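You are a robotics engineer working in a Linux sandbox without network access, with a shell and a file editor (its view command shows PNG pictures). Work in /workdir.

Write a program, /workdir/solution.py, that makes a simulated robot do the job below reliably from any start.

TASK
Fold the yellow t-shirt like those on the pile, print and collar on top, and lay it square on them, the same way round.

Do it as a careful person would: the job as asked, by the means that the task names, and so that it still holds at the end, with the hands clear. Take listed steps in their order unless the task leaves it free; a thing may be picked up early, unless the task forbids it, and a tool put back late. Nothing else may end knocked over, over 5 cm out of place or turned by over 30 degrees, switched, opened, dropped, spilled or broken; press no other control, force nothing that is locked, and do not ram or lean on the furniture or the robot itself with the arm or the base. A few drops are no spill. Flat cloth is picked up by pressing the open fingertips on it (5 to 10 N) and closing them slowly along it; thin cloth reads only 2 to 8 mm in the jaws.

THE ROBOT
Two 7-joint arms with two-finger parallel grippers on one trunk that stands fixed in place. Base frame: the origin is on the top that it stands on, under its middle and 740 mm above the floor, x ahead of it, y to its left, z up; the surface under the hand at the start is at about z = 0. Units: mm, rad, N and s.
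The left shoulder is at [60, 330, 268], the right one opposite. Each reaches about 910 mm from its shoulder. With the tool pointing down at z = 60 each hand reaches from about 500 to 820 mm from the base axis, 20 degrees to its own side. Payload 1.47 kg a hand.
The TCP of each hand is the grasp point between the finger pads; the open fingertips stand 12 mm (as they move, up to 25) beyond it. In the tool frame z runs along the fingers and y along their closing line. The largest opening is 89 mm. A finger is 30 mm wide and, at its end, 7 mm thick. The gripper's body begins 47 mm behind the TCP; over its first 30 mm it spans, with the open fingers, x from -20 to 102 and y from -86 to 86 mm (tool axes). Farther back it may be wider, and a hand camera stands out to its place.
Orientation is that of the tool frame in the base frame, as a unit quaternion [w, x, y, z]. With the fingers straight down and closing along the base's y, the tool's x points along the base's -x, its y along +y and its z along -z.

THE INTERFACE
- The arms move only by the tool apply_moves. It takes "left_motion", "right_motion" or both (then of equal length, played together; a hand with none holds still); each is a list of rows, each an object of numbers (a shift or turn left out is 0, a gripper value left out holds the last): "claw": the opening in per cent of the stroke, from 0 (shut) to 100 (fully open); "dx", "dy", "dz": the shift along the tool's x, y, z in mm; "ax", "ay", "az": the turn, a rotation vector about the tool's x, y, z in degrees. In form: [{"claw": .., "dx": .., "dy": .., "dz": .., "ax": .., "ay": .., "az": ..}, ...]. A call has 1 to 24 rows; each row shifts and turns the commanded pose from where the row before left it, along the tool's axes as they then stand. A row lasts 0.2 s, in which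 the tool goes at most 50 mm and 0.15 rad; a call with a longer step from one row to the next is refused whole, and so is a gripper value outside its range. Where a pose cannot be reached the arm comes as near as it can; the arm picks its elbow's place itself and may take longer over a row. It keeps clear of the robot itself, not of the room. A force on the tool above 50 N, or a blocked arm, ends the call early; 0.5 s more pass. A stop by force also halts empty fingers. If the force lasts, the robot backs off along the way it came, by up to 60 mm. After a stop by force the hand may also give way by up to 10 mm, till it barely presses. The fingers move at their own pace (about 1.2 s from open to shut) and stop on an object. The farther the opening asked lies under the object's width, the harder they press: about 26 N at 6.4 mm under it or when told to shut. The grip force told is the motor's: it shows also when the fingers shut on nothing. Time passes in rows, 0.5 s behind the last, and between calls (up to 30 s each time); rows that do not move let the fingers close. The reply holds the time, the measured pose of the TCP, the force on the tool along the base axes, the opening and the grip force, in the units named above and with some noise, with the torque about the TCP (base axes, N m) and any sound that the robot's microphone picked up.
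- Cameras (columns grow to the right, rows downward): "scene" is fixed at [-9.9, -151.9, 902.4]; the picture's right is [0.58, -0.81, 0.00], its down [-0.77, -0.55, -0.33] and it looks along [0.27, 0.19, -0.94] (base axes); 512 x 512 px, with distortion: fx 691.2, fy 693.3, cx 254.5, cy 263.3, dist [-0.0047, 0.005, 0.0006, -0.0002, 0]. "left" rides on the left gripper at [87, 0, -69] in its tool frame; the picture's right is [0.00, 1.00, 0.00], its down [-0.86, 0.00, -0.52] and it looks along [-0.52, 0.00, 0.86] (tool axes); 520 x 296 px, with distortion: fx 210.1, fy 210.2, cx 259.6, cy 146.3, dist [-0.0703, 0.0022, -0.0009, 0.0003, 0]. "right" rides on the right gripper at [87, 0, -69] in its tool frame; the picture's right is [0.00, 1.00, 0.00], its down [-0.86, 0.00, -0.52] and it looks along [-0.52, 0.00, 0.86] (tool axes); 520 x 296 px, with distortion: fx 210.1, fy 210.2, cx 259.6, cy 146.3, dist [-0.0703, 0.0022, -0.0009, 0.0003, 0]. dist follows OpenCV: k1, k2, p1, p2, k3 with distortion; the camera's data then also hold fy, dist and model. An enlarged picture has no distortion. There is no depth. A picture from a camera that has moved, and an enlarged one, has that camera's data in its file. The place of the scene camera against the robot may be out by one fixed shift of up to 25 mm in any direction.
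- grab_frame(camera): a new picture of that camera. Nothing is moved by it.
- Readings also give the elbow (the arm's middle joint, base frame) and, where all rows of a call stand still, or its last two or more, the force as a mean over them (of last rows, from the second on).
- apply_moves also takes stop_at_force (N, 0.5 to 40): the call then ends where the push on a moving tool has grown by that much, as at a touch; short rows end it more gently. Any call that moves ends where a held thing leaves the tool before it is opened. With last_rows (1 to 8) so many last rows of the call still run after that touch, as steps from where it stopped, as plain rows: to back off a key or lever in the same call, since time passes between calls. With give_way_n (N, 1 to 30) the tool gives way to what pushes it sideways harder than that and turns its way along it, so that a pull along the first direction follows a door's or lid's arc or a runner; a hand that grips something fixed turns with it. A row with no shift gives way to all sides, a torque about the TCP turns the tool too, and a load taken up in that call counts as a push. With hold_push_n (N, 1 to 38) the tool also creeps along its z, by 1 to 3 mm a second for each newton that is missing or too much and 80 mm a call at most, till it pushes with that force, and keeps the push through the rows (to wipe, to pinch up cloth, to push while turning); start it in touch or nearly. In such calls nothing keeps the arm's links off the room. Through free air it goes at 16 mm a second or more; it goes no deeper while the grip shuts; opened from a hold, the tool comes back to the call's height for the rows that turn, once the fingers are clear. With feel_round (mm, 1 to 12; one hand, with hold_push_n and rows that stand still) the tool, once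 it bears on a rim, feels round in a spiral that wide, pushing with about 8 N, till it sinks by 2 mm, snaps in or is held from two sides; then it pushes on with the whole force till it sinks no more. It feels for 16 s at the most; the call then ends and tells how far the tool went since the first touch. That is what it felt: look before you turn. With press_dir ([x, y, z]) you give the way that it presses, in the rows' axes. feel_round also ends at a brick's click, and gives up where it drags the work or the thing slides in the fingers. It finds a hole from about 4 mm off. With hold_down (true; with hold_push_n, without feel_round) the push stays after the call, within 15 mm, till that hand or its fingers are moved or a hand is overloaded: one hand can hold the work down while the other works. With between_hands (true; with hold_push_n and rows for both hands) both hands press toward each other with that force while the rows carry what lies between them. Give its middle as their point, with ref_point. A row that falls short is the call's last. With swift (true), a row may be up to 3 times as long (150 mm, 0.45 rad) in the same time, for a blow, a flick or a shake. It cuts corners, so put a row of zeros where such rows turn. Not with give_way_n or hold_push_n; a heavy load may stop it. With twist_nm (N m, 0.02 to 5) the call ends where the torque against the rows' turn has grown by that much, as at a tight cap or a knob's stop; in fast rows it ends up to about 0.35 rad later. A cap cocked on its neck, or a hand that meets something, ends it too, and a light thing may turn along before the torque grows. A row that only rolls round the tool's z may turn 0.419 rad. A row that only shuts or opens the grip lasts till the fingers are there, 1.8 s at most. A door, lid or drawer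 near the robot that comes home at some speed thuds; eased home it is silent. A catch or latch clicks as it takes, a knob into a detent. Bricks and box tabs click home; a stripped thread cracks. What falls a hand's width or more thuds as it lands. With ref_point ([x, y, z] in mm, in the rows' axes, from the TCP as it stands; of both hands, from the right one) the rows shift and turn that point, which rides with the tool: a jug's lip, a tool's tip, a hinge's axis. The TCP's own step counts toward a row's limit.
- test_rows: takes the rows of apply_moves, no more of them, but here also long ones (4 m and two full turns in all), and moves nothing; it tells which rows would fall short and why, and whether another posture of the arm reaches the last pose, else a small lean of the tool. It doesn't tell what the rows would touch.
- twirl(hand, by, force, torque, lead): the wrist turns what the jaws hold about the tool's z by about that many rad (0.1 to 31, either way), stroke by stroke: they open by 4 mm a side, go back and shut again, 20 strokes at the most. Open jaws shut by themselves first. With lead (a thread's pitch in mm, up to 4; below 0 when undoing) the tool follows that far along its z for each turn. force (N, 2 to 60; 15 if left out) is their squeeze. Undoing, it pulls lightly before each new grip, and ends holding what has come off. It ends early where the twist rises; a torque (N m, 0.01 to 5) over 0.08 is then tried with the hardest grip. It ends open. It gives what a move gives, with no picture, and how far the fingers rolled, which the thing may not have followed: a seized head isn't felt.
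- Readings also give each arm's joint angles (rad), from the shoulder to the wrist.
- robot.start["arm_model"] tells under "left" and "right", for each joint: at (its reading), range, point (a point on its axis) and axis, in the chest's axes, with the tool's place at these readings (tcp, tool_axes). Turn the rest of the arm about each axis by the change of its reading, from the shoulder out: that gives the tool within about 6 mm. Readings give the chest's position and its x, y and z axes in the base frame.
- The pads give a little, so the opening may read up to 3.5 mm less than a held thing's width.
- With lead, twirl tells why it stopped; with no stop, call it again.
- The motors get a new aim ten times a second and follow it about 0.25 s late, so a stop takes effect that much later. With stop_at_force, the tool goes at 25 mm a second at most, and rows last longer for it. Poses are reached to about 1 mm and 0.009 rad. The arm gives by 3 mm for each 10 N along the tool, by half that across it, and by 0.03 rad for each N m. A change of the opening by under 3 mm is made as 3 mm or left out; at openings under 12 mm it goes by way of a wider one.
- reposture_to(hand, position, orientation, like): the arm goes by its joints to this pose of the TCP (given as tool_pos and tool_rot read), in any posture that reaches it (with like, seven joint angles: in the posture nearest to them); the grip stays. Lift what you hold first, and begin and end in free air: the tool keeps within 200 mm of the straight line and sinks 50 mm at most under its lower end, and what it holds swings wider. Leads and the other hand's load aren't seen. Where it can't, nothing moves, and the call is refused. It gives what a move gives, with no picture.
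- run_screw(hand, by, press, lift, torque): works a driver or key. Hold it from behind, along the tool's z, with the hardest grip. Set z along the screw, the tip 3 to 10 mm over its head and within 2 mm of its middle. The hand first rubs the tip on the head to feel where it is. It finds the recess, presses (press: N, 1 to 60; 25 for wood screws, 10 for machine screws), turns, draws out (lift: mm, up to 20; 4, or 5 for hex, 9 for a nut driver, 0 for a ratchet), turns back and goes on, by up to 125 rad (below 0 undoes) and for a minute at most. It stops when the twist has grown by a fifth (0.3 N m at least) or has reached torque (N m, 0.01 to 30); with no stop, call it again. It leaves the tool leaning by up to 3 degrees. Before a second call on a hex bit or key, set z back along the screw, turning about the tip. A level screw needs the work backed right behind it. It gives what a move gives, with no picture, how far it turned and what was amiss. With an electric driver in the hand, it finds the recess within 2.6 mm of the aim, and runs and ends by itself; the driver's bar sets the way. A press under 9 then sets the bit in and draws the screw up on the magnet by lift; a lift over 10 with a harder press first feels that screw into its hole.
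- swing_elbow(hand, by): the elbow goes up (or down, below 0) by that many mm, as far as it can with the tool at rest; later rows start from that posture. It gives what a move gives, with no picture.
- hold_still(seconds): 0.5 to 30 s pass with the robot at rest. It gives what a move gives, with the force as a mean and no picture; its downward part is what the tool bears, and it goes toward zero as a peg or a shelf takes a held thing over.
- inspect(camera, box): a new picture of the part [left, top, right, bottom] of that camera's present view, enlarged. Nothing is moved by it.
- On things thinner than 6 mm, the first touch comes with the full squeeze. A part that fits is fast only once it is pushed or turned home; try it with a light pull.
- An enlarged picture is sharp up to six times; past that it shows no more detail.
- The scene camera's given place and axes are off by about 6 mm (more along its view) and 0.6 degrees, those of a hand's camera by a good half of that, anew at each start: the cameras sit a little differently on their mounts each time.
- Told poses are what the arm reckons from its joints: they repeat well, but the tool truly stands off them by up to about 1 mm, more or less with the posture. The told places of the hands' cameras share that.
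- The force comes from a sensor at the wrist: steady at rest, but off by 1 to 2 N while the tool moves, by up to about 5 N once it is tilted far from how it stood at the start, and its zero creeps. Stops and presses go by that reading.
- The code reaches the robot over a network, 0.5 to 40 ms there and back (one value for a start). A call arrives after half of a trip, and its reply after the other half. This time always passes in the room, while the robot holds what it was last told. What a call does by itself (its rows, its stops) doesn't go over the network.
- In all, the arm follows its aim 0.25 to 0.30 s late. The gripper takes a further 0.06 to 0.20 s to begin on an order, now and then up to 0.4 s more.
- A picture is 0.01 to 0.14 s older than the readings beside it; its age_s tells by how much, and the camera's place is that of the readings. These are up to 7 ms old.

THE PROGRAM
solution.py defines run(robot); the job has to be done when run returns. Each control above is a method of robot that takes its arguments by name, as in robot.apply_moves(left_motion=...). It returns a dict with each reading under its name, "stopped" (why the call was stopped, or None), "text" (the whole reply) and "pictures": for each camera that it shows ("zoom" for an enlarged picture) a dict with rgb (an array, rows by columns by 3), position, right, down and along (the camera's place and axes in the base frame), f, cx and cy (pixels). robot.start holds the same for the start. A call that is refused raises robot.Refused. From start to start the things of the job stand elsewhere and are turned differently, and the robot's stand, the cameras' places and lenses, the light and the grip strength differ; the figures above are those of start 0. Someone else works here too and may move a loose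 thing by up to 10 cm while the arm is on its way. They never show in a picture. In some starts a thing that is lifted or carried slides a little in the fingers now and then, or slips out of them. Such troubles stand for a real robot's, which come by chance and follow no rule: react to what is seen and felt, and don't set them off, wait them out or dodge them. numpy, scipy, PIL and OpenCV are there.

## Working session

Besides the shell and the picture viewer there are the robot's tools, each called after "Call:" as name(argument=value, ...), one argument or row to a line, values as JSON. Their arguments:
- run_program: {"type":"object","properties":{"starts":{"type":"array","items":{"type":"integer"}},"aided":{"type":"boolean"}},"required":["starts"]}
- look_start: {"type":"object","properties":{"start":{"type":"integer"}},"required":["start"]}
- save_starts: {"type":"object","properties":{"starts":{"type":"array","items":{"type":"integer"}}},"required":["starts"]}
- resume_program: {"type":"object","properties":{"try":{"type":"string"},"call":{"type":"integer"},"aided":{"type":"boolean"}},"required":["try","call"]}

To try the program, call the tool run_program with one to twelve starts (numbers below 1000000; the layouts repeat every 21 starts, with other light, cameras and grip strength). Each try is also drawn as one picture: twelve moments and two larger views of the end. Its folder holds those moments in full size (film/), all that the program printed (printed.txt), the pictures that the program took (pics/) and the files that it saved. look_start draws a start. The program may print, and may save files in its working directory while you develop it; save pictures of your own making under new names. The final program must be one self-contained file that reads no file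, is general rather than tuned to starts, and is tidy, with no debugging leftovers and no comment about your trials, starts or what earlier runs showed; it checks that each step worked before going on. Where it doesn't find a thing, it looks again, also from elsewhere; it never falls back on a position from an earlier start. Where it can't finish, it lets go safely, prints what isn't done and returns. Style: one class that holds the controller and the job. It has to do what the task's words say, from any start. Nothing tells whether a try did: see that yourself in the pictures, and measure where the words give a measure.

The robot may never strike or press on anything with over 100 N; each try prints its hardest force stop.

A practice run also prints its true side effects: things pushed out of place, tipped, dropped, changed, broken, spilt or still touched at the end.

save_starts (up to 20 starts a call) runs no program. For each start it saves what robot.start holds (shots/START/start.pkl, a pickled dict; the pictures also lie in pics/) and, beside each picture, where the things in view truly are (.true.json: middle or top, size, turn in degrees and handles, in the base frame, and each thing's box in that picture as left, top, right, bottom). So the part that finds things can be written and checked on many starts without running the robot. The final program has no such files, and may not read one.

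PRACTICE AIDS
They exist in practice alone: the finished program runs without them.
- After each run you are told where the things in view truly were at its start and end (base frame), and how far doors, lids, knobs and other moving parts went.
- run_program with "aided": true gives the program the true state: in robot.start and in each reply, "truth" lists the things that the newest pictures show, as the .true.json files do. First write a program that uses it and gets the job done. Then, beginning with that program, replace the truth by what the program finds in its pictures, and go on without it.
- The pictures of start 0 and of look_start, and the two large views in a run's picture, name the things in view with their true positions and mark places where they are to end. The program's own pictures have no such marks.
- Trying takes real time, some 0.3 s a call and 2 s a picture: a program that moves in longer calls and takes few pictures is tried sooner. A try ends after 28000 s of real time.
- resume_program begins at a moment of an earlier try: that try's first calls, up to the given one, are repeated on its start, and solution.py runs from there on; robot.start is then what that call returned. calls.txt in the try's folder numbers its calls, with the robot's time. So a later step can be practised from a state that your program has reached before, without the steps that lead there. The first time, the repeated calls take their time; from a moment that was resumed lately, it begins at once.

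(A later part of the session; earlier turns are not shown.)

```bash
cd /workdir; cat src/4_move.py
```

```text
    # ---------------------------------------------------------------------- moving

    def measured(self, hand, yaw_near=0.0):
        w, *vector = self.now[hand + "_tool_rot"]
        turn = Rotation.from_quat([*vector, w])
        yaw, pitch, roll = turn.as_euler("ZYX", degrees=True)
        tip = np.array(self.now[hand + "_tool_pos"]) + turn.apply([0, 0, FINGER])
        return np.array([*tip, yaw_near + wrap(yaw - yaw_near), pitch, wrap(roll - 180)])

    def joints(self, hand):
        return np.array(self.now[hand + "_joint angles"]) * SENSE[hand]

    def command(self, name, **arguments):
        try:
            self.now = getattr(self.robot, name)(**arguments)
        except self.robot.Refused as refusal:
            raise Mishap(f"{name} was refused: {refusal}") from refusal

    def play(self, paths, **options):
        """One call of rows, from each path's first pose to its last."""
        motions = {}
        for hand, poses in paths.items():
            tcp, axes = tool_frame(poses)
            back = np.swapaxes(axes[:-1], -1, -2)
            shifts = (back @ np.diff(tcp, axis=0)[..., None])[..., 0]
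            turns = Rotation.from_matrix(back @ axes[1:]).as_rotvec(degrees=True)
            motions[hand + "_motion"] = [dict(zip(("dx", "dy", "dz", "ax", "ay", "az"), row))
                                         for row in np.hstack([shifts, turns]).tolist()]
        self.command("apply_moves", **motions, **options)
        missed = False
        for hand, poses in paths.items():
            reached = self.measured(hand, poses[-1, 3])
            off = length(reached[:3] - poses[-1, :3]) > 20
            self.aim[hand] = reached if off or self.now["stopped"] else poses[-1]
            missed |= off
        if any(self.now[hand + "_opening"] < THINNEST for hand in self.holding):
            raise Mishap("the cloth slipped out")
        if (self.now["stopped"] or missed) and "stop_at_force" not in options:
            raise Mishap(self.now["stopped"] or "a hand fell short")

    def foresee(self, paths):
        """How many of the poses the arms can follow before an elbow is due to be raised, whose, and the strains."""
        joints = {hand: self.joints(hand)[None] for hand in HANDS}
        for hand, poses in paths.items():
            joints[hand] = self.track(hand, self.joints(hand), poses)
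        balls = {hand: self.balls(hand, joints[hand]) for hand in HANDS}
        count, bent, strains = min(len(next(iter(paths.values()))) - 1, 24), None, 0.0
        for hand, poses in paths.items():
            upright = self.upright_posture(hand, poses)[0]
            ideal = self.balls(hand, upright)
            strain, least = (self.strain(state, mine, 0, None) + self.clash(mine, RADII, balls[OTHER[hand]], RADII)
                             for state, mine in ((joints[hand], balls[hand]), (upright, ideal)))
            worse = (strain > least + 0.3) | (abs(joints[hand][:, 2]) > 1.2)
            drifted = length(self.chain(hand, (joints[hand] + upright) / 2)[2] - tool_frame(poses)[0]) > 14
            due = (worse | drifted & (worse.any() | (poses[:, 2] > 150)))[1:count + 1]
            if due.any():
                count, bent = int(due.argmax()), hand
            strains = np.maximum(strains, strain)
        return count, bent, strains

    def raise_elbow(self, hand):
        """Puts a drifted elbow straight up again, if there is room for the swing."""
        swing = self.balls(hand, np.linspace(self.joints(hand), self.upright_posture(hand, self.aim[hand])[0], 8))
        if self.strain(JOINT_MIDDLE, swing, 0, None).max() < 1:
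            with suppress(Mishap):
                self.reposture(hand, self.aim[hand])

    def settle(self, seconds):
        """Readies the arms for laying, and lets the hanging cloth come to rest."""
        for hand in HANDS:
            if abs(self.joints(hand)[2]) > 0.3:
                self.raise_elbow(hand)
        self.command("hold_still", seconds=seconds)

    def glide(self, paths, pace=45.0, **options):
        """Moves the hands together through poses, raising an elbow again where it has drifted."""
        for hand, path in paths.items():
            self.aim[hand] = self.aim[hand] + [0, 0, 0, 360 * round((path[0][3] - self.aim[hand][3]) / 360), 0, 0]
        paths = self.subdivide({hand: np.vstack([self.aim[hand], path]) for hand, path in paths.items()}, pace)
        done, raised = 0, set()
        while done < len(next(iter(paths.values()))) - 1:
            count, bent, strains = self.foresee({hand: path[done:] for hand, path in paths.items()})
            if not count and (bent in raised or abs(self.joints(bent)[2]) < 0.1):
                count, bent = min(len(strains) - 1, 3), None
            if strains[:count + 1].max() > max(TOO_MUCH, strains[0] + 0.05):
                raise Mishap("an arm has no room")
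            if not count:
                self.raise_elbow(bent)
                raised.add(bent)
                continue
            self.play({hand: path[done:done + count + 1] for hand, path in paths.items()}, **options)
            if self.now["stopped"]:
                return
            done, raised = done + count, set()

    def set_claws(self, hands, claw):
        hands = [hand for hand in hands if abs(self.now[hand + "_opening"] - STROKE * claw / 100) > 4]
        if hands:
            self.command("apply_moves", **{hand + "_motion": [{"claw": float(claw)}] for hand in hands})

    def reposture(self, hand, pose):
        """Takes a hand to a pose by its joints, with the elbow straight up."""
        tcp, axes = tool_frame(pose)
        *vector, w = Rotation.from_matrix(axes).as_quat().tolist()
        self.command("reposture_to", hand=hand, position=tcp.tolist(), orientation=[w, *vector],
                     like=(self.upright_posture(hand, pose)[0] * SENSE[hand]).tolist())
        self.aim[hand] = self.measured(hand, pose[3])
        if self.now["stopped"]:
            raise Mishap(self.now["stopped"])

    def travel(self, hand, pose):
        """Takes an empty hand to a pose, by way of its rest or of a freer place if something is in the way."""
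        if length(self.aim[hand][:3] - pose[:3]) < 2 and length(wrap(self.aim[hand][3:] - pose[3:])) < 2:
            return
        rest = self.rest_pose(hand)
        way = self.balls(hand, np.linspace(self.joints(hand), self.upright_posture(hand, pose)[0], 12))
        strain = self.strain(JOINT_MIDDLE, way, 0, self.pile)
        if strain.max() < max(strain[0], strain[-1]) + 0.3 or np.allclose(pose, rest):
            with suppress(Mishap):
                return self.reposture(hand, pose)
        with suppress(Mishap):
            self.reposture(hand, rest)
            return self.reposture(hand, pose)
        freer = np.maximum(self.aim[hand] if np.allclose(pose, rest) else pose, [340, -1e3, 200, -1e3, -1e3, -1e3])
        if np.allclose(pose, rest):
            self.glide({hand: [freer]})
            return self.reposture(hand, pose)
        self.reposture(hand, freer)
        return self.glide({hand: [pose]})

    def rest(self, hands=HANDS):
        for hand in sorted(hands, key=lambda hand: -SIDE[hand] * self.aim[hand][1]):
            self.travel(hand, self.rest_pose(hand))

    def hover(self, paths, claw):
        """Takes the hands to the first poses of their paths; a hand without one rests."""
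        order = sorted(paths, key=lambda hand: length(self.aim[hand][:3] - self.rest_pose(hand)[:3]) < 10)
        self.rest([OTHER[order[0]]])
        for hand in order:
            self.travel(hand, paths[hand][0])
        self.set_claws(paths, claw)

    def pinch(self, paths, claw=45, pinned=None, depth=0.0):
        """Presses the open fingertips on the cloth at the paths' ends and shuts them.

        The finger on the side that pinned points to stays in its place, so that the cloth does too.
        On cloth of some depth the hand tilts, so that the other finger scrapes up the lowest layer.
        """
        self.hover(paths, claw)
        signs = {hand: 0 if pinned is None else np.sign(tool_frame(path[-1])[1][:2, 1] @ pinned)
                 for hand, path in paths.items()}
        slope = depth / 24
        self.glide({hand: path[-1] + np.outer([45, 9 + 2 * depth + 15 * abs(np.sin(np.radians(path[-1, 4])))], UP)
                    - [0, 0, 0, 0, 0, signs[hand] * np.degrees(slope)] for hand, path in paths.items()})
        claws = np.array([claw, claw, 0] if pinned is None else [claw, *np.linspace(claw, 15, 5), 0], float)
        steps = -np.diff(claws, prepend=claw) * STROKE / 100
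        rows = list(zip(claws.tolist(), (steps / 2).tolist(), (0.6 * slope * steps * (claws > 20)).tolist()))
        motions = {hand + "_motion": [{"claw": now, "dy": float(sign * dy), "dz": dz} for now, dy, dz in rows]
                   for hand, sign in signs.items()}
        self.command("apply_moves", **motions, hold_push_n=7.0)
        for hand in paths:
            self.aim[hand] = self.measured(hand, self.aim[hand][3]) - 3.5 * UP
        self.holding = set(paths)
        if any(self.now[hand + "_opening"] < THINNEST for hand in paths):
            self.misses += 1
            self.release()
            raise Miss("the fingers missed the cloth")
        self.misses = 0

    def deeper(self):
        """How much farther into the cloth a pinch is to go after misses."""
        return 6.0 * (self.misses % 4)

    def release(self, retreat=None, claw=40, keep=()):
        """Opens the fingers and draws them off the cloth, straight up if no way is given."""
        hands, self.holding = sorted(self.holding - set(keep)), set(keep)
        self.command("apply_moves", **{hand + "_motion": [{"claw": float(claw)}] * 3 for hand in hands})
        with suppress(Mishap):
            self.glide(retreat or {hand: [self.aim[hand] + 80 * UP] for hand in hands})

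    def set_down(self, courses):
        """Lets the shirt hang from one hand, and takes it down by the easiest of some courses."""
        hand = max(self.holding, key=lambda hand: self.now[hand + "_opening"])
        if len(self.holding) > 1:
            self.release(keep=[hand])
        self.rest([OTHER[hand]])
        start = (np.array([min(390.0, self.far - 130), self.aim[hand][1]]), 520)
        routes = [[{hand: Way(above(*point), bias=0.4)} for point in [start] + course] for course in courses]
        carry, retreat = self.best_plan([[route, self.leaving(route[-1])] for route in routes], self.pile)
        self.glide({hand: [self.aim[hand] + max(200 - self.aim[hand][2], 0) * UP]})
        self.reposture(hand, carry[hand][0])
        self.glide(carry)
        self.release(retreat)
        self.spot, self.stacked = np.mean([place for place, _ in courses[0]], axis=0), False

    def recover(self):
        """Lets go of whatever the hands still hold, low over the free part of the table."""
        tips = np.array([self.aim[hand][:3] for hand in self.holding if self.now[hand + "_opening"] >= THINNEST])
        with suppress(Mishap):
            if len(tips) and (tips[:, 2].max() > 150 or self.stacked):
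                self.set_down(self.trails())
        if self.holding:
            self.release()
```

```bash
cd /workdir; cat src/5_see.py
```

```text
    # ---------------------------------------------------------------------- seeing

    @staticmethod
    def project(picture, points):
        offset = points - np.array(picture["position"])
        depth = np.maximum(offset @ picture["along"], 1.0)
        x, y = offset @ picture["right"] / depth, offset @ picture["down"] / depth
        if "dist" in picture:
            square = np.minimum(x * x + y * y, 3.0)
            gain = 1 + picture["dist"][0] * square + picture["dist"][1] * square ** 2
            x, y = x * gain, y * gain
        return np.stack([picture["cx"] + picture["f"] * x, picture["cy"] + picture.get("fy", picture["f"]) * y], -1)

    def colours(self, view, z):
        """Masks on the table's grid, for things at height z: yellow cloth, blue print, table.

        Of the pictures in a view, a later one counts wherever it shows the place.
        """
        flat = np.zeros(GRID + (3,), np.float32)
        for picture in view:
            pixels = self.project(picture, np.dstack([self.cells, np.full(GRID, z)])).astype(np.float32)
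            shown = ((pixels > 1) & (pixels < np.array(picture["rgb"].shape[1::-1]) - 2)).all(-1)
            flat[shown] = cv2.remap(cv2.GaussianBlur(picture["rgb"], (0, 0), 0.7), pixels, None, cv2.INTER_LINEAR)[shown]
        red, green, blue = np.moveaxis(flat, -1, 0)
        yellow = (green > 1.6 * blue) & (red > 0.9 * green) & (red < 1.7 * green) & (red > 40)
        printed = (blue > 1.25 * green) & (red > 0.72 * green) & (blue > 45)
        table = (green > 1.22 * red) & (blue > 1.1 * red) & (blue < 1.35 * green) & (green > 35)
        x, y = np.moveaxis(self.cells, -1, 0)
        inside = (x < self.far + 20) & (y > self.ends[0] - 20) & (y < self.ends[1] + 20)
        return yellow & inside, ndimage.binary_opening(printed & inside), table

    @staticmethod
    def blobs(mask, least):
        """The connected parts of a mask with at least that area, the largest first."""
        labels, _ = ndimage.label(mask)
        areas = np.bincount(labels.ravel())[1:] * CELL ** 2
        return [labels == index + 1 for index in np.argsort(-areas) if areas[index] >= least]

    @staticmethod
    def solid(yellow, printed):
        mask = ndimage.binary_closing(yellow | printed, iterations=2)
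        return ndimage.binary_opening(ndimage.binary_fill_holes(mask), iterations=1)

    def picture(self, hand, box=None):
        """A picture from a hand's camera, or a part of it enlarged, with the camera's calibrated place."""
        if box is None:
            picture = self.robot.grab_frame(camera=hand)["pictures"][hand]
        else:
            picture = self.robot.inspect(camera=hand, box=box)["pictures"]["zoom"]
        axes = np.array([picture["right"], picture["down"], picture["along"]])
        shift, turn = self.mounts.get(hand, np.zeros((2, 3))) @ axes
        right, down, along = Rotation.from_rotvec(turn).apply(axes)
        return dict(picture, position=picture["position"] + shift, right=right, down=down, along=along)

    def snap(self, hand, target):
        """A view from a hand's camera: its whole picture, and the part round a target enlarged."""
        wide = self.picture(hand)
        size = np.array(wide["rgb"].shape[1::-1])
        corner = np.clip(self.project(wide, target) - 0.3 * size, 0, 0.4 * size)
        return [wide, self.picture(hand, np.r_[corner, corner + 0.6 * size].astype(int).tolist())]

    def viewpoint(self, hand, eye, yaw=0.0, pitch=-12.0):
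        """The cost and the pose with which a hand's camera stands at a place, turned about as asked."""
        poses = np.array([[0, 0, 0, turn, pitch - more, 0] for turn in YAWS for more in (0, 6, 12)], float)
        poses[:, :3] = eye - tool_frame(poses)[1] @ EYE
        costs = 10 * self.lone_strain(hand, poses, self.pile, 15.0)
        costs += abs(poses[:, 3] - yaw) / 30 + (pitch - poses[:, 4]) / 12
        return costs.min(), poses[costs.argmin()]

    def look(self, target, ahead, height):
        """Brings a hand's camera over a target, or somewhat ahead of it. Returns the hand and its view."""
        choices = {hand: self.viewpoint(hand, above(target + [ahead, 0, 0], height)) for hand in HANDS}
        hand = min(HANDS, key=lambda hand: choices[hand][0] - 3 * (hand in self.mounts) - SIDE[hand] * target[1] / 300)
        self.hover({hand: [choices[hand][1]]}, 100)
        return hand, self.snap(hand, target)

    def calibrate(self, hand, mark):
        """Finds how a camera sits on its hand from several sights of a print. Returns the print's height, or None."""
        self.mounts.pop(hand, None)
        outward = heading(mark[:2] - SHOULDER[hand][:2])
        rows, sides = [np.eye(9)[3:] / np.repeat([3.0, 0.005], 3)[:, None]], [np.zeros(6)]
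        for aside, z, yaw, pitch in SIGHTS:
            eye = above(mark[:2] + aside * SIDE[hand] * unit(outward + 90), z)
            cost, pose = self.viewpoint(hand, eye, outward / 2 + yaw, pitch)
            if cost > 9:
                continue
            with suppress(Mishap):
                self.hover({hand: [pose]}, 100)
            view = self.snap(hand, mark)
            seen = self.print_centre(view, mark[2], mark[:2])
            if seen is not None and length(seen - mark[:2]) < 50:
                axes = np.array([view[0]["right"], view[0]["down"], view[0]["along"]])
                ray = above(seen, mark[2]) - view[0]["position"]
                square = np.eye(3) - np.outer(ray, ray) / (ray @ ray)
                rows.append(square @ np.hstack([np.eye(3), -axes.T, np.cross(ray, axes).T]))
                sides.append(square @ view[0]["position"])
        fit, misfit = np.linalg.lstsq(np.vstack(rows), np.concatenate(sides), rcond=None)[:2]
        self.note("calibrated", hand, len(rows) - 1, fit[:6], np.degrees(fit[6:]) * 10, misfit)
        if len(rows) < 4 or misfit.sum() > 150:
            return None
        self.mounts[hand] = fit[3:].reshape(2, 3)
        return fit[2]

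    def survey(self):
        """Measures the table with both cameras. Returns where prints and yellow things lie."""
        for hand in sorted(HANDS, key=lambda hand: -SIDE[hand] * self.aim[hand][1]):
            self.travel(hand, np.array([450.0, 220.0 * SIDE[hand], 460.0, 0.0, -20.0, 0.0]))
        self.set_claws(HANDS, 0)
        views = [[self.picture(hand)] for hand in HANDS]
        table = np.logical_or(*[self.colours(view, 0.0)[2] for view in views])
        table = self.cells[self.blobs(ndimage.binary_opening(table, iterations=3), 0)[0]]
        self.ends = tuple(np.percentile(table[:, 1], [0.1, 99.9]))
        self.far = np.median([table[abs(table[:, 1] - y) < 20, 0].max() for y in np.arange(-300, 301, 50)])
        prints, things = [], []
        for view in views:
            yellow, printed, _ = self.colours(view, 45.0)
            prints += [self.cells[blob] for blob in self.blobs(ndimage.binary_closing(printed, iterations=4), 1200)]
            things += [self.cells[blob] for blob in self.blobs(self.solid(yellow, printed), 9000)]
        return [[points.mean(0) for points in sorted(found, key=len, reverse=True)] for found in (prints, things)]

    def print_centre(self, view, z, near):
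        """The middle of the print that lies nearest to a place."""
        printed = ndimage.binary_closing(self.colours(view, z)[1], iterations=3)
        centres = [self.cells[blob].mean(0) for blob in self.blobs(ndimage.binary_fill_holes(printed), 4000)]
        return min(centres, key=lambda centre: length(centre - near), default=None)

    def fit_pile(self, view, top, mark):
        """The folded shirt whose print has its middle at a mark, or None."""
        mask = self.solid(*self.colours(view, top)[:2]) & (length(self.cells - mark) < 230)
        cores = [self.cells[blob] for blob in self.blobs(ndimage.binary_opening(mask, iterations=8), 20000)]
        if not cores:
            return None
        core = min(cores, key=lambda points: length(points - mark).min())
        centre, size, angle = cv2.minAreaRect(core.astype(np.float32))
        collar = max(angle + np.arange(0, 360, 90), key=lambda turn: unit(turn) @ (centre - mark))
        lie = Lie(np.array(centre), unit(collar))
        points = local(lie, self.cells[mask])
        points = points[(abs(points) < abs(local(lie, core)).max(0) + 14).all(1)]
        low, high = np.percentile(points, [0.1, 99.9], axis=0)
        if len(points) * CELL ** 2 < 0.82 * np.prod(high - low) or not 150 < min(size) < max(size) < 290:
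            return None
        middle = (low + high) / 2
        return Pile(placed(lie, *middle), wrap(collar), *(high - low + CELL), top, local(lie, mark) - middle)

    def measure_pile(self, near, top=None):
        """Looks at the pile from straight above, or returns None. A camera is calibrated at its first sight of it."""
        pile = None
        for _ in range(4):
            hand, view = self.look(above(near, top or 50), 0, 470.0)
            mark = self.print_centre(view, top or 50, near)
            if mark is None:
                return None
            if top is None or (hand not in self.mounts and not self.stacked):
                top = self.calibrate(hand, above(mark, top or 50)) or top
                continue
            pile = self.fit_pile(view, top, mark)
            if pile is None and self.pile and length(mark - near) < 170:
                return self.pile._replace(centre=mark - placed(pile_lie(self.pile), *self.pile.mark) + self.pile.centre)
            if pile is None or length(pile.centre - near) < 70:
                break
            near = pile.centre
        return pile

    def find_pile(self):
        """Finds the pile and the shirt anywhere on the table."""
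        for _ in range(2):
            prints, things = self.survey()
            for near in prints[:3] + things[:3]:
                pile = self.measure_pile(near)
                if pile is not None:
                    self.pile = pile
                    self.spot = next((thing for thing in things if pile_distance(pile, thing) > 60), self.spot)
                    return
        raise Mishap("the pile is not in sight")

    def check_pile(self):
        pile = self.measure_pile(self.pile.centre, self.pile.top)
        if pile is None:
            self.find_pile()
        else:
            self.pile = pile

    def cloth_in(self, view, z=5.0):
        """The loose shirt in a view, or None."""
        yellow, printed, _ = self.colours(view, z)
        eye = np.array(view[0]["position"])
        corners = pile_corners(self.pile, 12)
        corners = np.vstack([corners, eye[:2] + (corners - eye[:2]) * (eye[2] - z) / (eye[2] - self.pile.top)])
        hidden = np.zeros(GRID, np.uint8)
        cv2.fillConvexPoly(hidden, cv2.convexHull(((corners - ORIGIN) / CELL)[:, ::-1].astype(np.int32)), 1)
        found = self.blobs(self.solid(yellow, printed) & (hidden == 0), 12000)
        if not found:
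            return None
        contours, _ = cv2.findContours(found[0].astype(np.uint8), cv2.RETR_EXTERNAL, cv2.CHAIN_APPROX_NONE)
        outline = ORIGIN + CELL * max(contours, key=len)[:, 0, ::-1]
        return Cloth(self.cells[found[0]], outline, self.cells[printed & found[0]])

    def see_shirt(self):
        """Looks at the shirt from above, searching for it if need be, and sees that the pile is in its place."""
        for attempt in range(5):
            over = above([self.middle_line(), np.clip(self.spot[1], -520, 520)], 0)
            view = self.look(over, 90, 590.0)[1]
            expected = placed(pile_lie(self.pile), *self.pile.mark)
            mark = self.print_centre(view, self.pile.top, expected)
            if not attempt and mark is not None and 40 < length(mark - expected) < 130:
                self.check_pile()
            cloth = self.cloth_in(view)
            if cloth is None:
                self.find_pile()
                continue
            self.spot = (cloth.outline.min(0) + cloth.outline.max(0)) / 2
            if abs(self.spot[1] - over[1]) < 130 or attempt > 2:
                return cloth
        raise Mishap("the shirt is not in sight")

    def see_closely(self, place):
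        """Looks at a folded shirt from right above a place on it."""
        return self.cloth_in(self.look(above(place, 10), 0, 400.0)[1], 10.0) or self.see_shirt()

    # ---------------------------------------------------------------------- shapes

    def nip(self, cloth, tip, reach=36.0):
        """Where to pinch a corner of the cloth, and the closing line across it."""
        points = cloth.points[cloth.points[:, 0] < self.far - 8]
        reach += 1.5 * self.deeper()
        distances = length(points - tip)
        place = points[distances < distances.min() + reach].mean(0)
        inward = points[distances < distances.min() + 2 * reach].mean(0) - place
        return place, heading(inward) + 90

    @staticmethod
    def far_ends(cloth):
        """The two points of the outline that lie farthest apart, the left one first."""
        hull = cv2.convexHull(cloth.outline.astype(np.float32))[:, 0].astype(float)
        distances = length(hull[:, None] - hull)
        return sorted(hull[list(np.unravel_index(distances.argmax(), distances.shape))], key=lambda end: -end[1])

    def find_hem(self, cloth):
        """The hem's right and left corner, seen toward the collar, if the hem lies free."""
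        corners = cv2.approxPolyDP(cloth.outline.astype(np.float32), 4.0, True)[:, 0].astype(float)
        best, least = None, 0.16
        for right, left in product(corners, repeat=2):
            if not 0.6 < length(left - right) / SHIRT_WIDTH < 1.08:
                continue
            lie = self.hem_lie([right, left])
            along, aside = local(lie, cloth.points).T
            low, high = self.edges(lie, cloth, 30, 60)
            if along.min() < -20 or not 0.86 < (high - low) / SHIRT_WIDTH < 1.05:
                continue
            if len(cloth.printed) * CELL ** 2 > 2500 and (abs(local(lie, cloth.printed).mean(0) - [265, 0]) > 70).any():
                continue
            inside = (along > -6) & (abs(aside - (low + high) / 2) < (high - low) / 2 + 4 + 0.15 * along)
            stray = np.sum((along < 150) & ~inside) / 150
            unfilled = [max(1 - np.sum(inside & (along > 0) & (along < depth)) * CELL ** 2 / (depth * (high - low)), 0)
                        for depth in (40, 150)]
            misfit = 3 * stray * CELL ** 2 / (high - low) + 0.5 * unfilled[0] + unfilled[1] + np.mean(along < -3)
            if misfit < least:
                best, least = [placed(lie, 0, low), placed(lie, 0, high)], misfit
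        return best

    @staticmethod
    def edges(lie, cloth, start, end):
        """The right and the left edge of the cloth between two distances from the hem."""
        along, aside = local(lie, cloth.points).T
        band = aside[(along >= start) & (along < end)]
        return np.array([band.min(), band.max()]) if len(band) else np.zeros(2)

    @staticmethod
    def top_edge(lie, cloth, asides):
        along, aside = local(lie, cloth.points).T
        return np.array([along[abs(aside - at) < 3].max(initial=-50) for at in asides])

    @staticmethod
    def hem_lie(hem):
        return Lie(np.mean(hem, axis=0), -across(direction(hem[1] - hem[0])))

    def spread_lie(self, cloth, hem):
        """The middle line of a shirt that lies spread from hem to collar, else None."""
        lie = self.hem_lie(hem)
        sides = np.array([self.edges(lie, cloth, start, start + 20) for start in range(20, 200, 20)])
        slope, offset = np.polyfit(np.arange(30, 200, 20), sides.mean(1), 1)
        guess = offset + slope * 300
        top = self.top_edge(lie, cloth, guess + np.arange(-150, 151, 3))
        lopsided = [np.std(top[at:at + 35] - top[at:at - 35:-1]) for at in range(35, 66)]
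        neck = guess + 3 * (np.argmin(lopsided) - 15)
        origin = placed(lie, 0, offset)
        lie = Lie(origin, direction(placed(lie, SHIRT_LENGTH, (2 * neck + guess) / 3) - origin))
        top = self.top_edge(lie, cloth, [-115, -55, 55, 115]) / SHIRT_LENGTH
        halves = np.array([self.edges(lie, cloth, start, start + 20) for start in range(20, 340, 20)]) * [-1, 1]
        if (top > [0.87, 0.95, 0.95, 0.87]).all() and top.max() < 1.06 and halves.min() > 0.41 * SHIRT_WIDTH:
            return lie
        return None
```

```bash
cd /workdir; sed -n 1,320p src/6_job.py
```

```text
    # ------------------------------------------------------------ room on the table

    def pile_side(self, pile=None):
        return 1 if (pile or self.pile).centre[1] > 0 else -1

    def room(self, pile):
        """How far the free part of the table reaches toward the pile's side."""
        return np.min(self.pile_side(pile) * pile_corners(pile)[:, 1]) - 50

    def middle_line(self):
        return min(360.0, self.far - 185)

    def room_needed(self):
        return np.interp(self.middle_line(), [275, 350], [170, 135])

    def work_centre(self):
        """The middle of the place where the shirt is folded."""
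        end = min(self.room(self.pile), SHIRT_LENGTH / 2)
        return np.array([self.middle_line(), self.pile_side() * (end - SHIRT_LENGTH / 2)])

    def wide_centre(self, reach):
        """The y about which the shirt may reach that far to either side."""
        return self.pile_side() * min(self.room(self.pile) - reach, 0)

    # ------------------------------------------------------------------- spreading

    def trails(self):
        """The two courses on which one hand draws the hanging shirt out across the table."""
        side = self.pile_side()
        inner = min(self.room(self.pile) - 20, 320)
        outer = max(inner - 640, -430, side * self.ends[side < 0] + 130)
        line = np.array([[min(390.0, self.far - 130), side * y] for y in np.linspace(inner, outer, 4)])
        return [list(zip(places, (540, 360, 180, 25))) for places in (line, line[::-1])]

    def trail(self, cloth, tip):
        """Lifts the shirt by one corner and draws it out, so that its lowest corner trails."""
        place, jaws = self.nip(cloth, tip)
        choices = []
        for hand in sorted(HANDS, key=lambda hand: length(SHOULDER[hand][:2] - place)):
            for course in sorted(self.trails(), key=lambda course: -SIDE[hand] * course[0][0][1]):
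                course = [(place, 130), ((place + course[0][0]) / 2, 400), *course]
                points = [{hand: Way(above(*point), bias=0.4)} for point in course]
                choices.append([self.approach({hand: (place, jaws)}), points, self.leaving(points[-1])])
        grasp, draw, retreat = self.best_plan(choices, self.pile)
        self.pinch(grasp, 50)
        self.glide(draw)
        end = self.aim[next(iter(draw))][:2]
        self.release(retreat)
        self.spot = end + 230 * direction(next(iter(draw.values()))[-3, :2] - end)
        return end

    def stretch(self, most):
        """Draws the hands apart until the cloth between them is taut. Returns how far each went."""
        before = {hand: self.aim[hand].copy() for hand in HANDS}
        outward = direction((before["left"] - before["right"]) * [1, 1, 0, 0, 0, 0])
        self.glide({hand: [before[hand] + SIDE[hand] * most * outward] for hand in HANDS}, 10, stop_at_force=2.5)
        return length((self.aim["left"] - self.aim["right"])[:2]) / 2 - length((before["left"] - before["right"])[:2]) / 2

    def spread(self, cloth, tips, way, face_up):
        """Lifts the shirt by two corners, pulls it taut and lays it down going away (way 1) or coming back (-1).

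        Returns where the hands let go, and whether the print is then due to be up.
        """
        nips = [self.nip(cloth, tip) for tip in tips]
        centre, span = (nips[0][0] + nips[1][0]) / 2, length(nips[0][0] - nips[1][0])
        outer = min(self.far - (35 if way > 0 else 65), 520.0)
        inner = max(outer - (270 if way > 0 else 295), 245.0 if way > 0 else 200.0)
        start, end = (inner, outer)[::way]
        y, wide = self.wide_centre(245), max(span, 480.0)

        def flips(line):
            return way * across(unit(line)) @ (cloth.points.mean(0) - centre) < 0

        choices = []
        for spots in (dict(zip(HANDS, nips)), dict(zip(HANDS, nips[::-1]))):
            line = 90 + wrap(heading(spots["left"][0] - spots["right"][0]) - 90)
            jaws = [spots[hand][1] - line for hand in HANDS]
            lift, *lay = [self.pair(np.array([x, y]), z, 90, width, jaws, 0.02, bias=0.4) for x, z, width in (
                (350, 380, span - 10), (350, 380, wide), (start, 350, wide), (start, 300, wide),
                (0.4 * start + 0.6 * end, 140, wide), (end, 22, wide))]
            if abs(line - 90) < 112:
                choices.append((face_up != flips(line), [
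                    self.approach(spots), [self.pair(centre, 120, line, span - 10, jaws), lift],
                    lay, self.leaving(lay[-1], (10 * way, 0))]))
        choices.sort(key=lambda choice: choice[0])
        grasp, lift, lay, retreat = self.best_plan([stages for _, stages in choices], self.pile)
        self.pinch(grasp)
        self.glide(lift)
        self.stretch(max(490 - span, 30) / 2)
        slack = (wide - (self.aim["left"][1] - self.aim["right"][1])) / 2 + 3
        shifts = {hand: (0, -SIDE[hand] * slack) for hand in HANDS}
        self.glide(self.shifted(lay, shifts), 38)
        held = [self.aim[hand][:2] for hand in HANDS]
        self.release(self.shifted(retreat, shifts))
        self.spot = np.array([(start + end) / 2, y])
        return held, face_up != flips(heading(grasp["left"][-1] - grasp["right"][-1]))

    def laying(self, cloth, hem, face_up):
        """The ways to lift the shirt by its hem and lay it print down across the table."""
        lie = self.hem_lie(hem)
        asides = np.array([-1, 1]) * (length(hem[1] - hem[0]) / 2 - 24 - self.deeper())
        alongs = np.clip(-self.top_edge(Lie(lie.origin, -lie.axis), cloth, -asides), -15, 25) + 8 + self.deeper()
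        places = [placed(lie, *pick) for pick in zip(alongs, asides)]
        centre, span = np.mean(places, axis=0), length(places[1] - places[0]) - 2
        goal = Lie(self.work_centre(), np.array([0.0, self.pile_side()]))
        choices = []
        for order in (1, -1):
            line = 90 + wrap(heading(order * across(lie.axis)) - 90)
            last = 90 + wrap(heading(order * across(goal.axis)) + 180 * face_up - 90, 359)
            if abs(line - 90) > 115 or abs(line - last) > 130:
                continue
            spots = {hand: (place, line + 90) for hand, place in zip(HANDS, places[::-order])}
            crest = np.clip(centre + 170 * lie.axis, [330, -200], [420, 200])
            lift = [self.pair(centre + 45 * lie.axis, 120, line, span, firm=0.3),
                    self.pair((centre + 45 * lie.axis + crest) / 2, 330, line, span, firm=0.3)]
            turn = self.wheel((crest, placed(goal, SHIRT_LENGTH / 2 + 30, 0)), 455, (line, last), span)
            lay = [self.pair(placed(goal, SHIRT_LENGTH / 2 - back, 0), z, last, span, firm=0.3)
                   for back, z in ((-30, 425), (-10, 390), (175, 225), (305, 90), (370, 35))]
            lay.append(self.pair(placed(goal, 18 - SHIRT_LENGTH / 2, 0), 19, last, span, firm=0.5,
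                                 lean=0.3 * goal.axis, bias=3.0))
            choices.append([self.approach(spots), lift + turn[:1], turn[1:], lay, self.leaving(lay[-1], -40 * goal.axis, 0)])
        return choices

    def lay_out(self, cloth, hem, face_up):
        """Lays the shirt out by its hem. Returns False if the arms cannot turn it as needed."""
        try:
            grasp, lift, turn, lay, retreat = self.best_plan(self.laying(cloth, hem, face_up), self.pile)
        except Mishap:
            return False
        self.pinch(grasp, 40, self.hem_lie(hem).axis)
        self.glide(lift, 40)
        self.glide(turn, 30)
        self.settle(1.5)
        self.glide(lay, 34)
        self.release(retreat, 35)
        self.spot = self.work_centre()
        return True

    @staticmethod
    def next_tips(cloth, held):
        """The corner that trailed when the shirt was last laid down, and the held end farthest from it."""
        normal = across(held[0] - held[1])
        free = cloth.outline[(cloth.outline @ normal * np.sign((cloth.points.mean(0) - held[0]) @ normal)).argmax()]
        end = max(held, key=lambda place: length(place - free))
        return [free, cloth.outline[(cloth.outline @ (end - free)).argmax()]]

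    def sleeve_tips(self, cloth, hem):
        """The tips of both sleeves, of a shirt whose hem lies free."""
        points = local(self.hem_lie(hem), cloth.outline)
        return [cloth.outline[(points @ [0.4, 0.92 * side]).argmax()] for side in (-1, 1)]

    def faces_up(self, cloth, hem, guess):
        """Whether the shirt's front is up, as far as that shows; the shoulders may be flopped over the print."""
        shown = len(cloth.printed) * CELL ** 2
        if not hem:
            return shown > 1500
        lie = self.hem_lie(hem)
        top = self.top_edge(lie, cloth, [0])[0]
        if shown > 40:
            return local(lie, cloth.printed)[:, 0].min() < top - 50
        return guess and top < 0.85 * SHIRT_LENGTH

    def flatten(self):
        """Works on the shirt until it lies spread and print down. Returns the cloth and its lie."""
        trails, spreads, lays, held, face_up = 0, 0, 0, [], False
        for _ in range(SPREAD_MOVES):
            cloth = self.make_room()
            hem = None if trails else self.find_hem(cloth)
            face_up = self.faces_up(cloth, hem, face_up)
            ends = self.far_ends(cloth)
            try:
                if hem:
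                    lie = self.spread_lie(cloth, hem)
                    if lie and not face_up and self.lies_ready(lie):
                        return cloth, lie
                    whole = local(self.hem_lie(hem), cloth.points)[:, 0].max() > 0.96 * SHIRT_LENGTH
                    if lays < 1 + whole and self.lay_out(cloth, hem, face_up):
                        spreads, lays, held, face_up = 0, lays + 1, [], False
                    else:
                        held, face_up = self.spread(cloth, self.sleeve_tips(cloth, hem), -1, face_up)
                        spreads, lays = 2, 0
                elif 0 < spreads < 4:
                    held, face_up = self.spread(cloth, self.next_tips(cloth, held), (-1) ** spreads, face_up)
                    spreads += 1
                elif not spreads and length(ends[0] - ends[1]) > 475 - 35 * trails:
                    held, face_up = self.spread(cloth, ends, 1, face_up)
                    trails, spreads, lays = 0, 1, 0
                else:
                    origin = held[0] if len(held) == 1 else cloth.points.mean(0)
                    held = [self.trail(cloth, cloth.outline[length(cloth.outline - origin).argmax()])]
                    trails, spreads, lays = trails + 1, 0, 0
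            except Mishap as mishap:
                self.note(mishap)
                if not isinstance(mishap, Miss) or self.misses > 3:
                    self.recover()
                    trails, spreads, lays, held = 0, 4, 0, []
        raise Mishap("the shirt would not lie flat")

    def lies_ready(self, lie):
        middle = placed(lie, SHIRT_LENGTH / 2, 0)
        return lie.axis[1] * self.pile_side() > 0.96 and (abs(middle - self.work_centre()) < [35, 60]).all()

    def note(self, *words):
        pass

    # --------------------------------------------------------------------- folding

    def crease_seen(self, hand, lie, side, along):
        """How far off the middle the crease lies beside a hand that holds a flap, or None."""
        yellow, _, table = self.colours([self.picture(hand)], 8.0)
        edge = self.cells[ndimage.binary_opening(yellow) & ndimage.binary_dilation(table, iterations=3)]
        points = local(lie, edge) * [1, side]
        points = points[(abs(points[:, 0] - along) < 35) & (points[:, 1] > 55) & (points[:, 1] < 150)]
        return np.median(points[:, 1]) + 2 if len(points) > 15 else None

    def turning(self, starts, ways, inward, jaws, top=22.0):
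        """The stages that pinch a flap at starts {hand: place} and turn it over by ways {hand: distance}."""
        arc = [{hand: Way(above(start + share * ways[hand] * inward, rise * ways[hand] + z), jaws, 0.5,
                          -lean * inward, 3.0) for hand, start in starts.items()}
               for share, rise, z, lean in ((0.15, 0.26, 5, 0.1), (0.5, 0.42, 12, 0.2), (0.87, 0.2, top - 4, 0.3),
                                            (1, 0, top, 0.3))]
        spots = {hand: (start, jaws) for hand, start in starts.items()}
        return [self.approach(spots), arc, self.leaving(arc[-1], 45 * inward, 0)]

    def flap(self, cloth, lie, side):
        """Where a hand is to pinch each part of one side that is not yet turned over, and its crease."""
        points = local(lie, cloth.outline[cloth.outline[:, 0] < self.far - 4]) * [1, side]
        corner = [0, (self.edges(lie, cloth, 30, 60) * side).max()]
        sleeve = points[points[:, 0] > 220]
        sleeve = sleeve[(sleeve @ [0.4, 0.92]).argmax()]
        return {hand: (self.nip(cloth, placed(lie, along, side * aside), 34)[0], self.pile.width / 2 + wider)
                for hand, (along, aside), wider in zip(HANDS[::-self.pile_side()], (corner, sleeve), (-1, 4))
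                if aside > self.pile.width / 2 + 40}

    def fold_side(self, flap, lie, side):
        """Turns one side over onto the back, and draws it on until its crease lies right."""
        inward = -side * across(lie.axis)
        starts = {hand: place - 6 * inward for hand, (place, _) in flap.items()}
        picks = {hand: local(lie, start + 17 * inward) * [1, side] for hand, start in starts.items()}
        ways = {hand: max(2 * (picks[hand][1] - crease) - SIDE_BEND - 20, 35) + 17 for hand, (_, crease) in flap.items()}
        grasp, turn, retreat = self.best_plan([self.turning(starts, ways, inward, heading(inward))], self.pile)
        self.pinch(grasp, 40, inward)
        self.glide(turn, 25)
        shifts = {}
        for hand, (_, crease) in flap.items():
            seen = self.crease_seen(hand, lie, side, np.clip(picks[hand][0] + 20, 50, 350))
            shifts[hand] = inward * (20 if seen is None else np.clip(2 * (seen - crease), -10, 60))
            self.note("crease", hand, picks[hand], seen, crease)
        self.glide(self.shifted({hand: path[-1:] for hand, path in turn.items()}, shifts), 15)
        self.release(self.shifted(retreat, shifts), 35)

    def tuck(self, lie, along, side, edge, beyond):
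        """Turns in a tip that sticks out beyond the strip's edge."""
        inward = -side * across(lie.axis)
        start = placed(lie, along, side * (edge + max(beyond - 10, 11)))
        hands = sorted(HANDS, key=lambda hand: length(SHOULDER[hand][:2] - start))
        choices = [self.turning({hand: start}, {hand: 2 * beyond + 35}, inward, heading(lie.axis)) for hand in hands]
        grasp, turn, retreat = self.best_plan(choices, self.pile)
        self.pinch(grasp)
        self.glide(turn, 25)
        self.release(retreat, 35)

    def strip_lie(self, cloth, lie):
        """The middle line of the strip, and its edges row by row."""
        for _ in range(2):
            sides = np.array([self.edges(lie, cloth, row - 5, row + 5) for row in ROWS])
            first, second = (np.median(half.mean(1)) for half in np.array_split(sides, 2))
            start, end = (placed(lie, half.mean(), aside) for half, aside in zip(np.array_split(ROWS, 2), (first, second)))
            lie = Lie(start, direction(end - start))
            lie = Lie(placed(lie, np.percentile(local(lie, cloth.points)[:, 0], 1) - 4, 0), lie.axis)
        return lie, np.array([self.edges(lie, cloth, row - 5, row + 5) for row in ROWS]) * [-1, 1]

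    def fold_sides(self, cloth, lie):
        """Folds the spread shirt into a strip as wide as the pile. Returns the cloth and its lie."""
        first = 1 if across(lie.axis)[0] > 0 else -1
        for side in (first, -first):
            for _ in range(3):
                flap = self.flap(cloth, lie, side)
                if not flap:
                    break
                with suppress(Miss):
                    self.fold_side(flap, lie, side)
                cloth = self.see_shirt()
        return self.tidy(cloth, lie)

    def tidy(self, cloth, lie):
        """Turns in what sticks out of the strip, and checks its shape."""
        for attempt in range(4):
            lie, halves = self.strip_lie(cloth, lie)
            self.note("strip", *halves[::3].T.round())
            edge = np.median(halves[len(ROWS) // 2:], axis=0)
            row, column = np.unravel_index((halves - edge).argmax(), halves.shape)
            beyond = halves[row, column] - edge[column]
            if beyond < 10 or attempt == 3:
                break
            with suppress(Miss):
                self.tuck(lie, ROWS[row], 2 * column - 1, edge[column], beyond)
            cloth = self.see_shirt()
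        widths = np.percentile(halves.sum(1), [25, 90]) - self.pile.width
        total = local(lie, cloth.points)[:, 0].max()
        self.note("strip widths", widths, "length", total, "neck", self.neck(cloth, lie))
        if widths[0] < -24 or widths[1] > 24 or abs(total - SHIRT_LENGTH) > 25 or abs(self.neck(cloth, lie)) > 20:
            raise Mishap("the sides did not fold evenly")
        return cloth, lie

    def neck(self, cloth, lie):
        """How far aside the middle between the collar's two corners lies."""
        points = local(lie, cloth.points)
        corners = []
        for side in (-1, 1):
            heights = points @ [1, 0.15 * side] - 100 * (side * points[:, 1] < 10)
            corners.append(points[heights > heights.max() - 4, 1].mean())
        return np.mean(corners)

    def halve(self, cloth, lie):
        """Turns the shoulders over onto the hem."""
        neck = self.neck(cloth, lie)
        low, high = self.edges(lie, cloth, SHIRT_LENGTH - 70, SHIRT_LENGTH - 45)
        asides = neck + np.array([-1, 1]) * np.clip(min(high - neck, neck - low) - 10, 62, 70)
        alongs = self.top_edge(lie, cloth, asides) - 9 - self.deeper()
```

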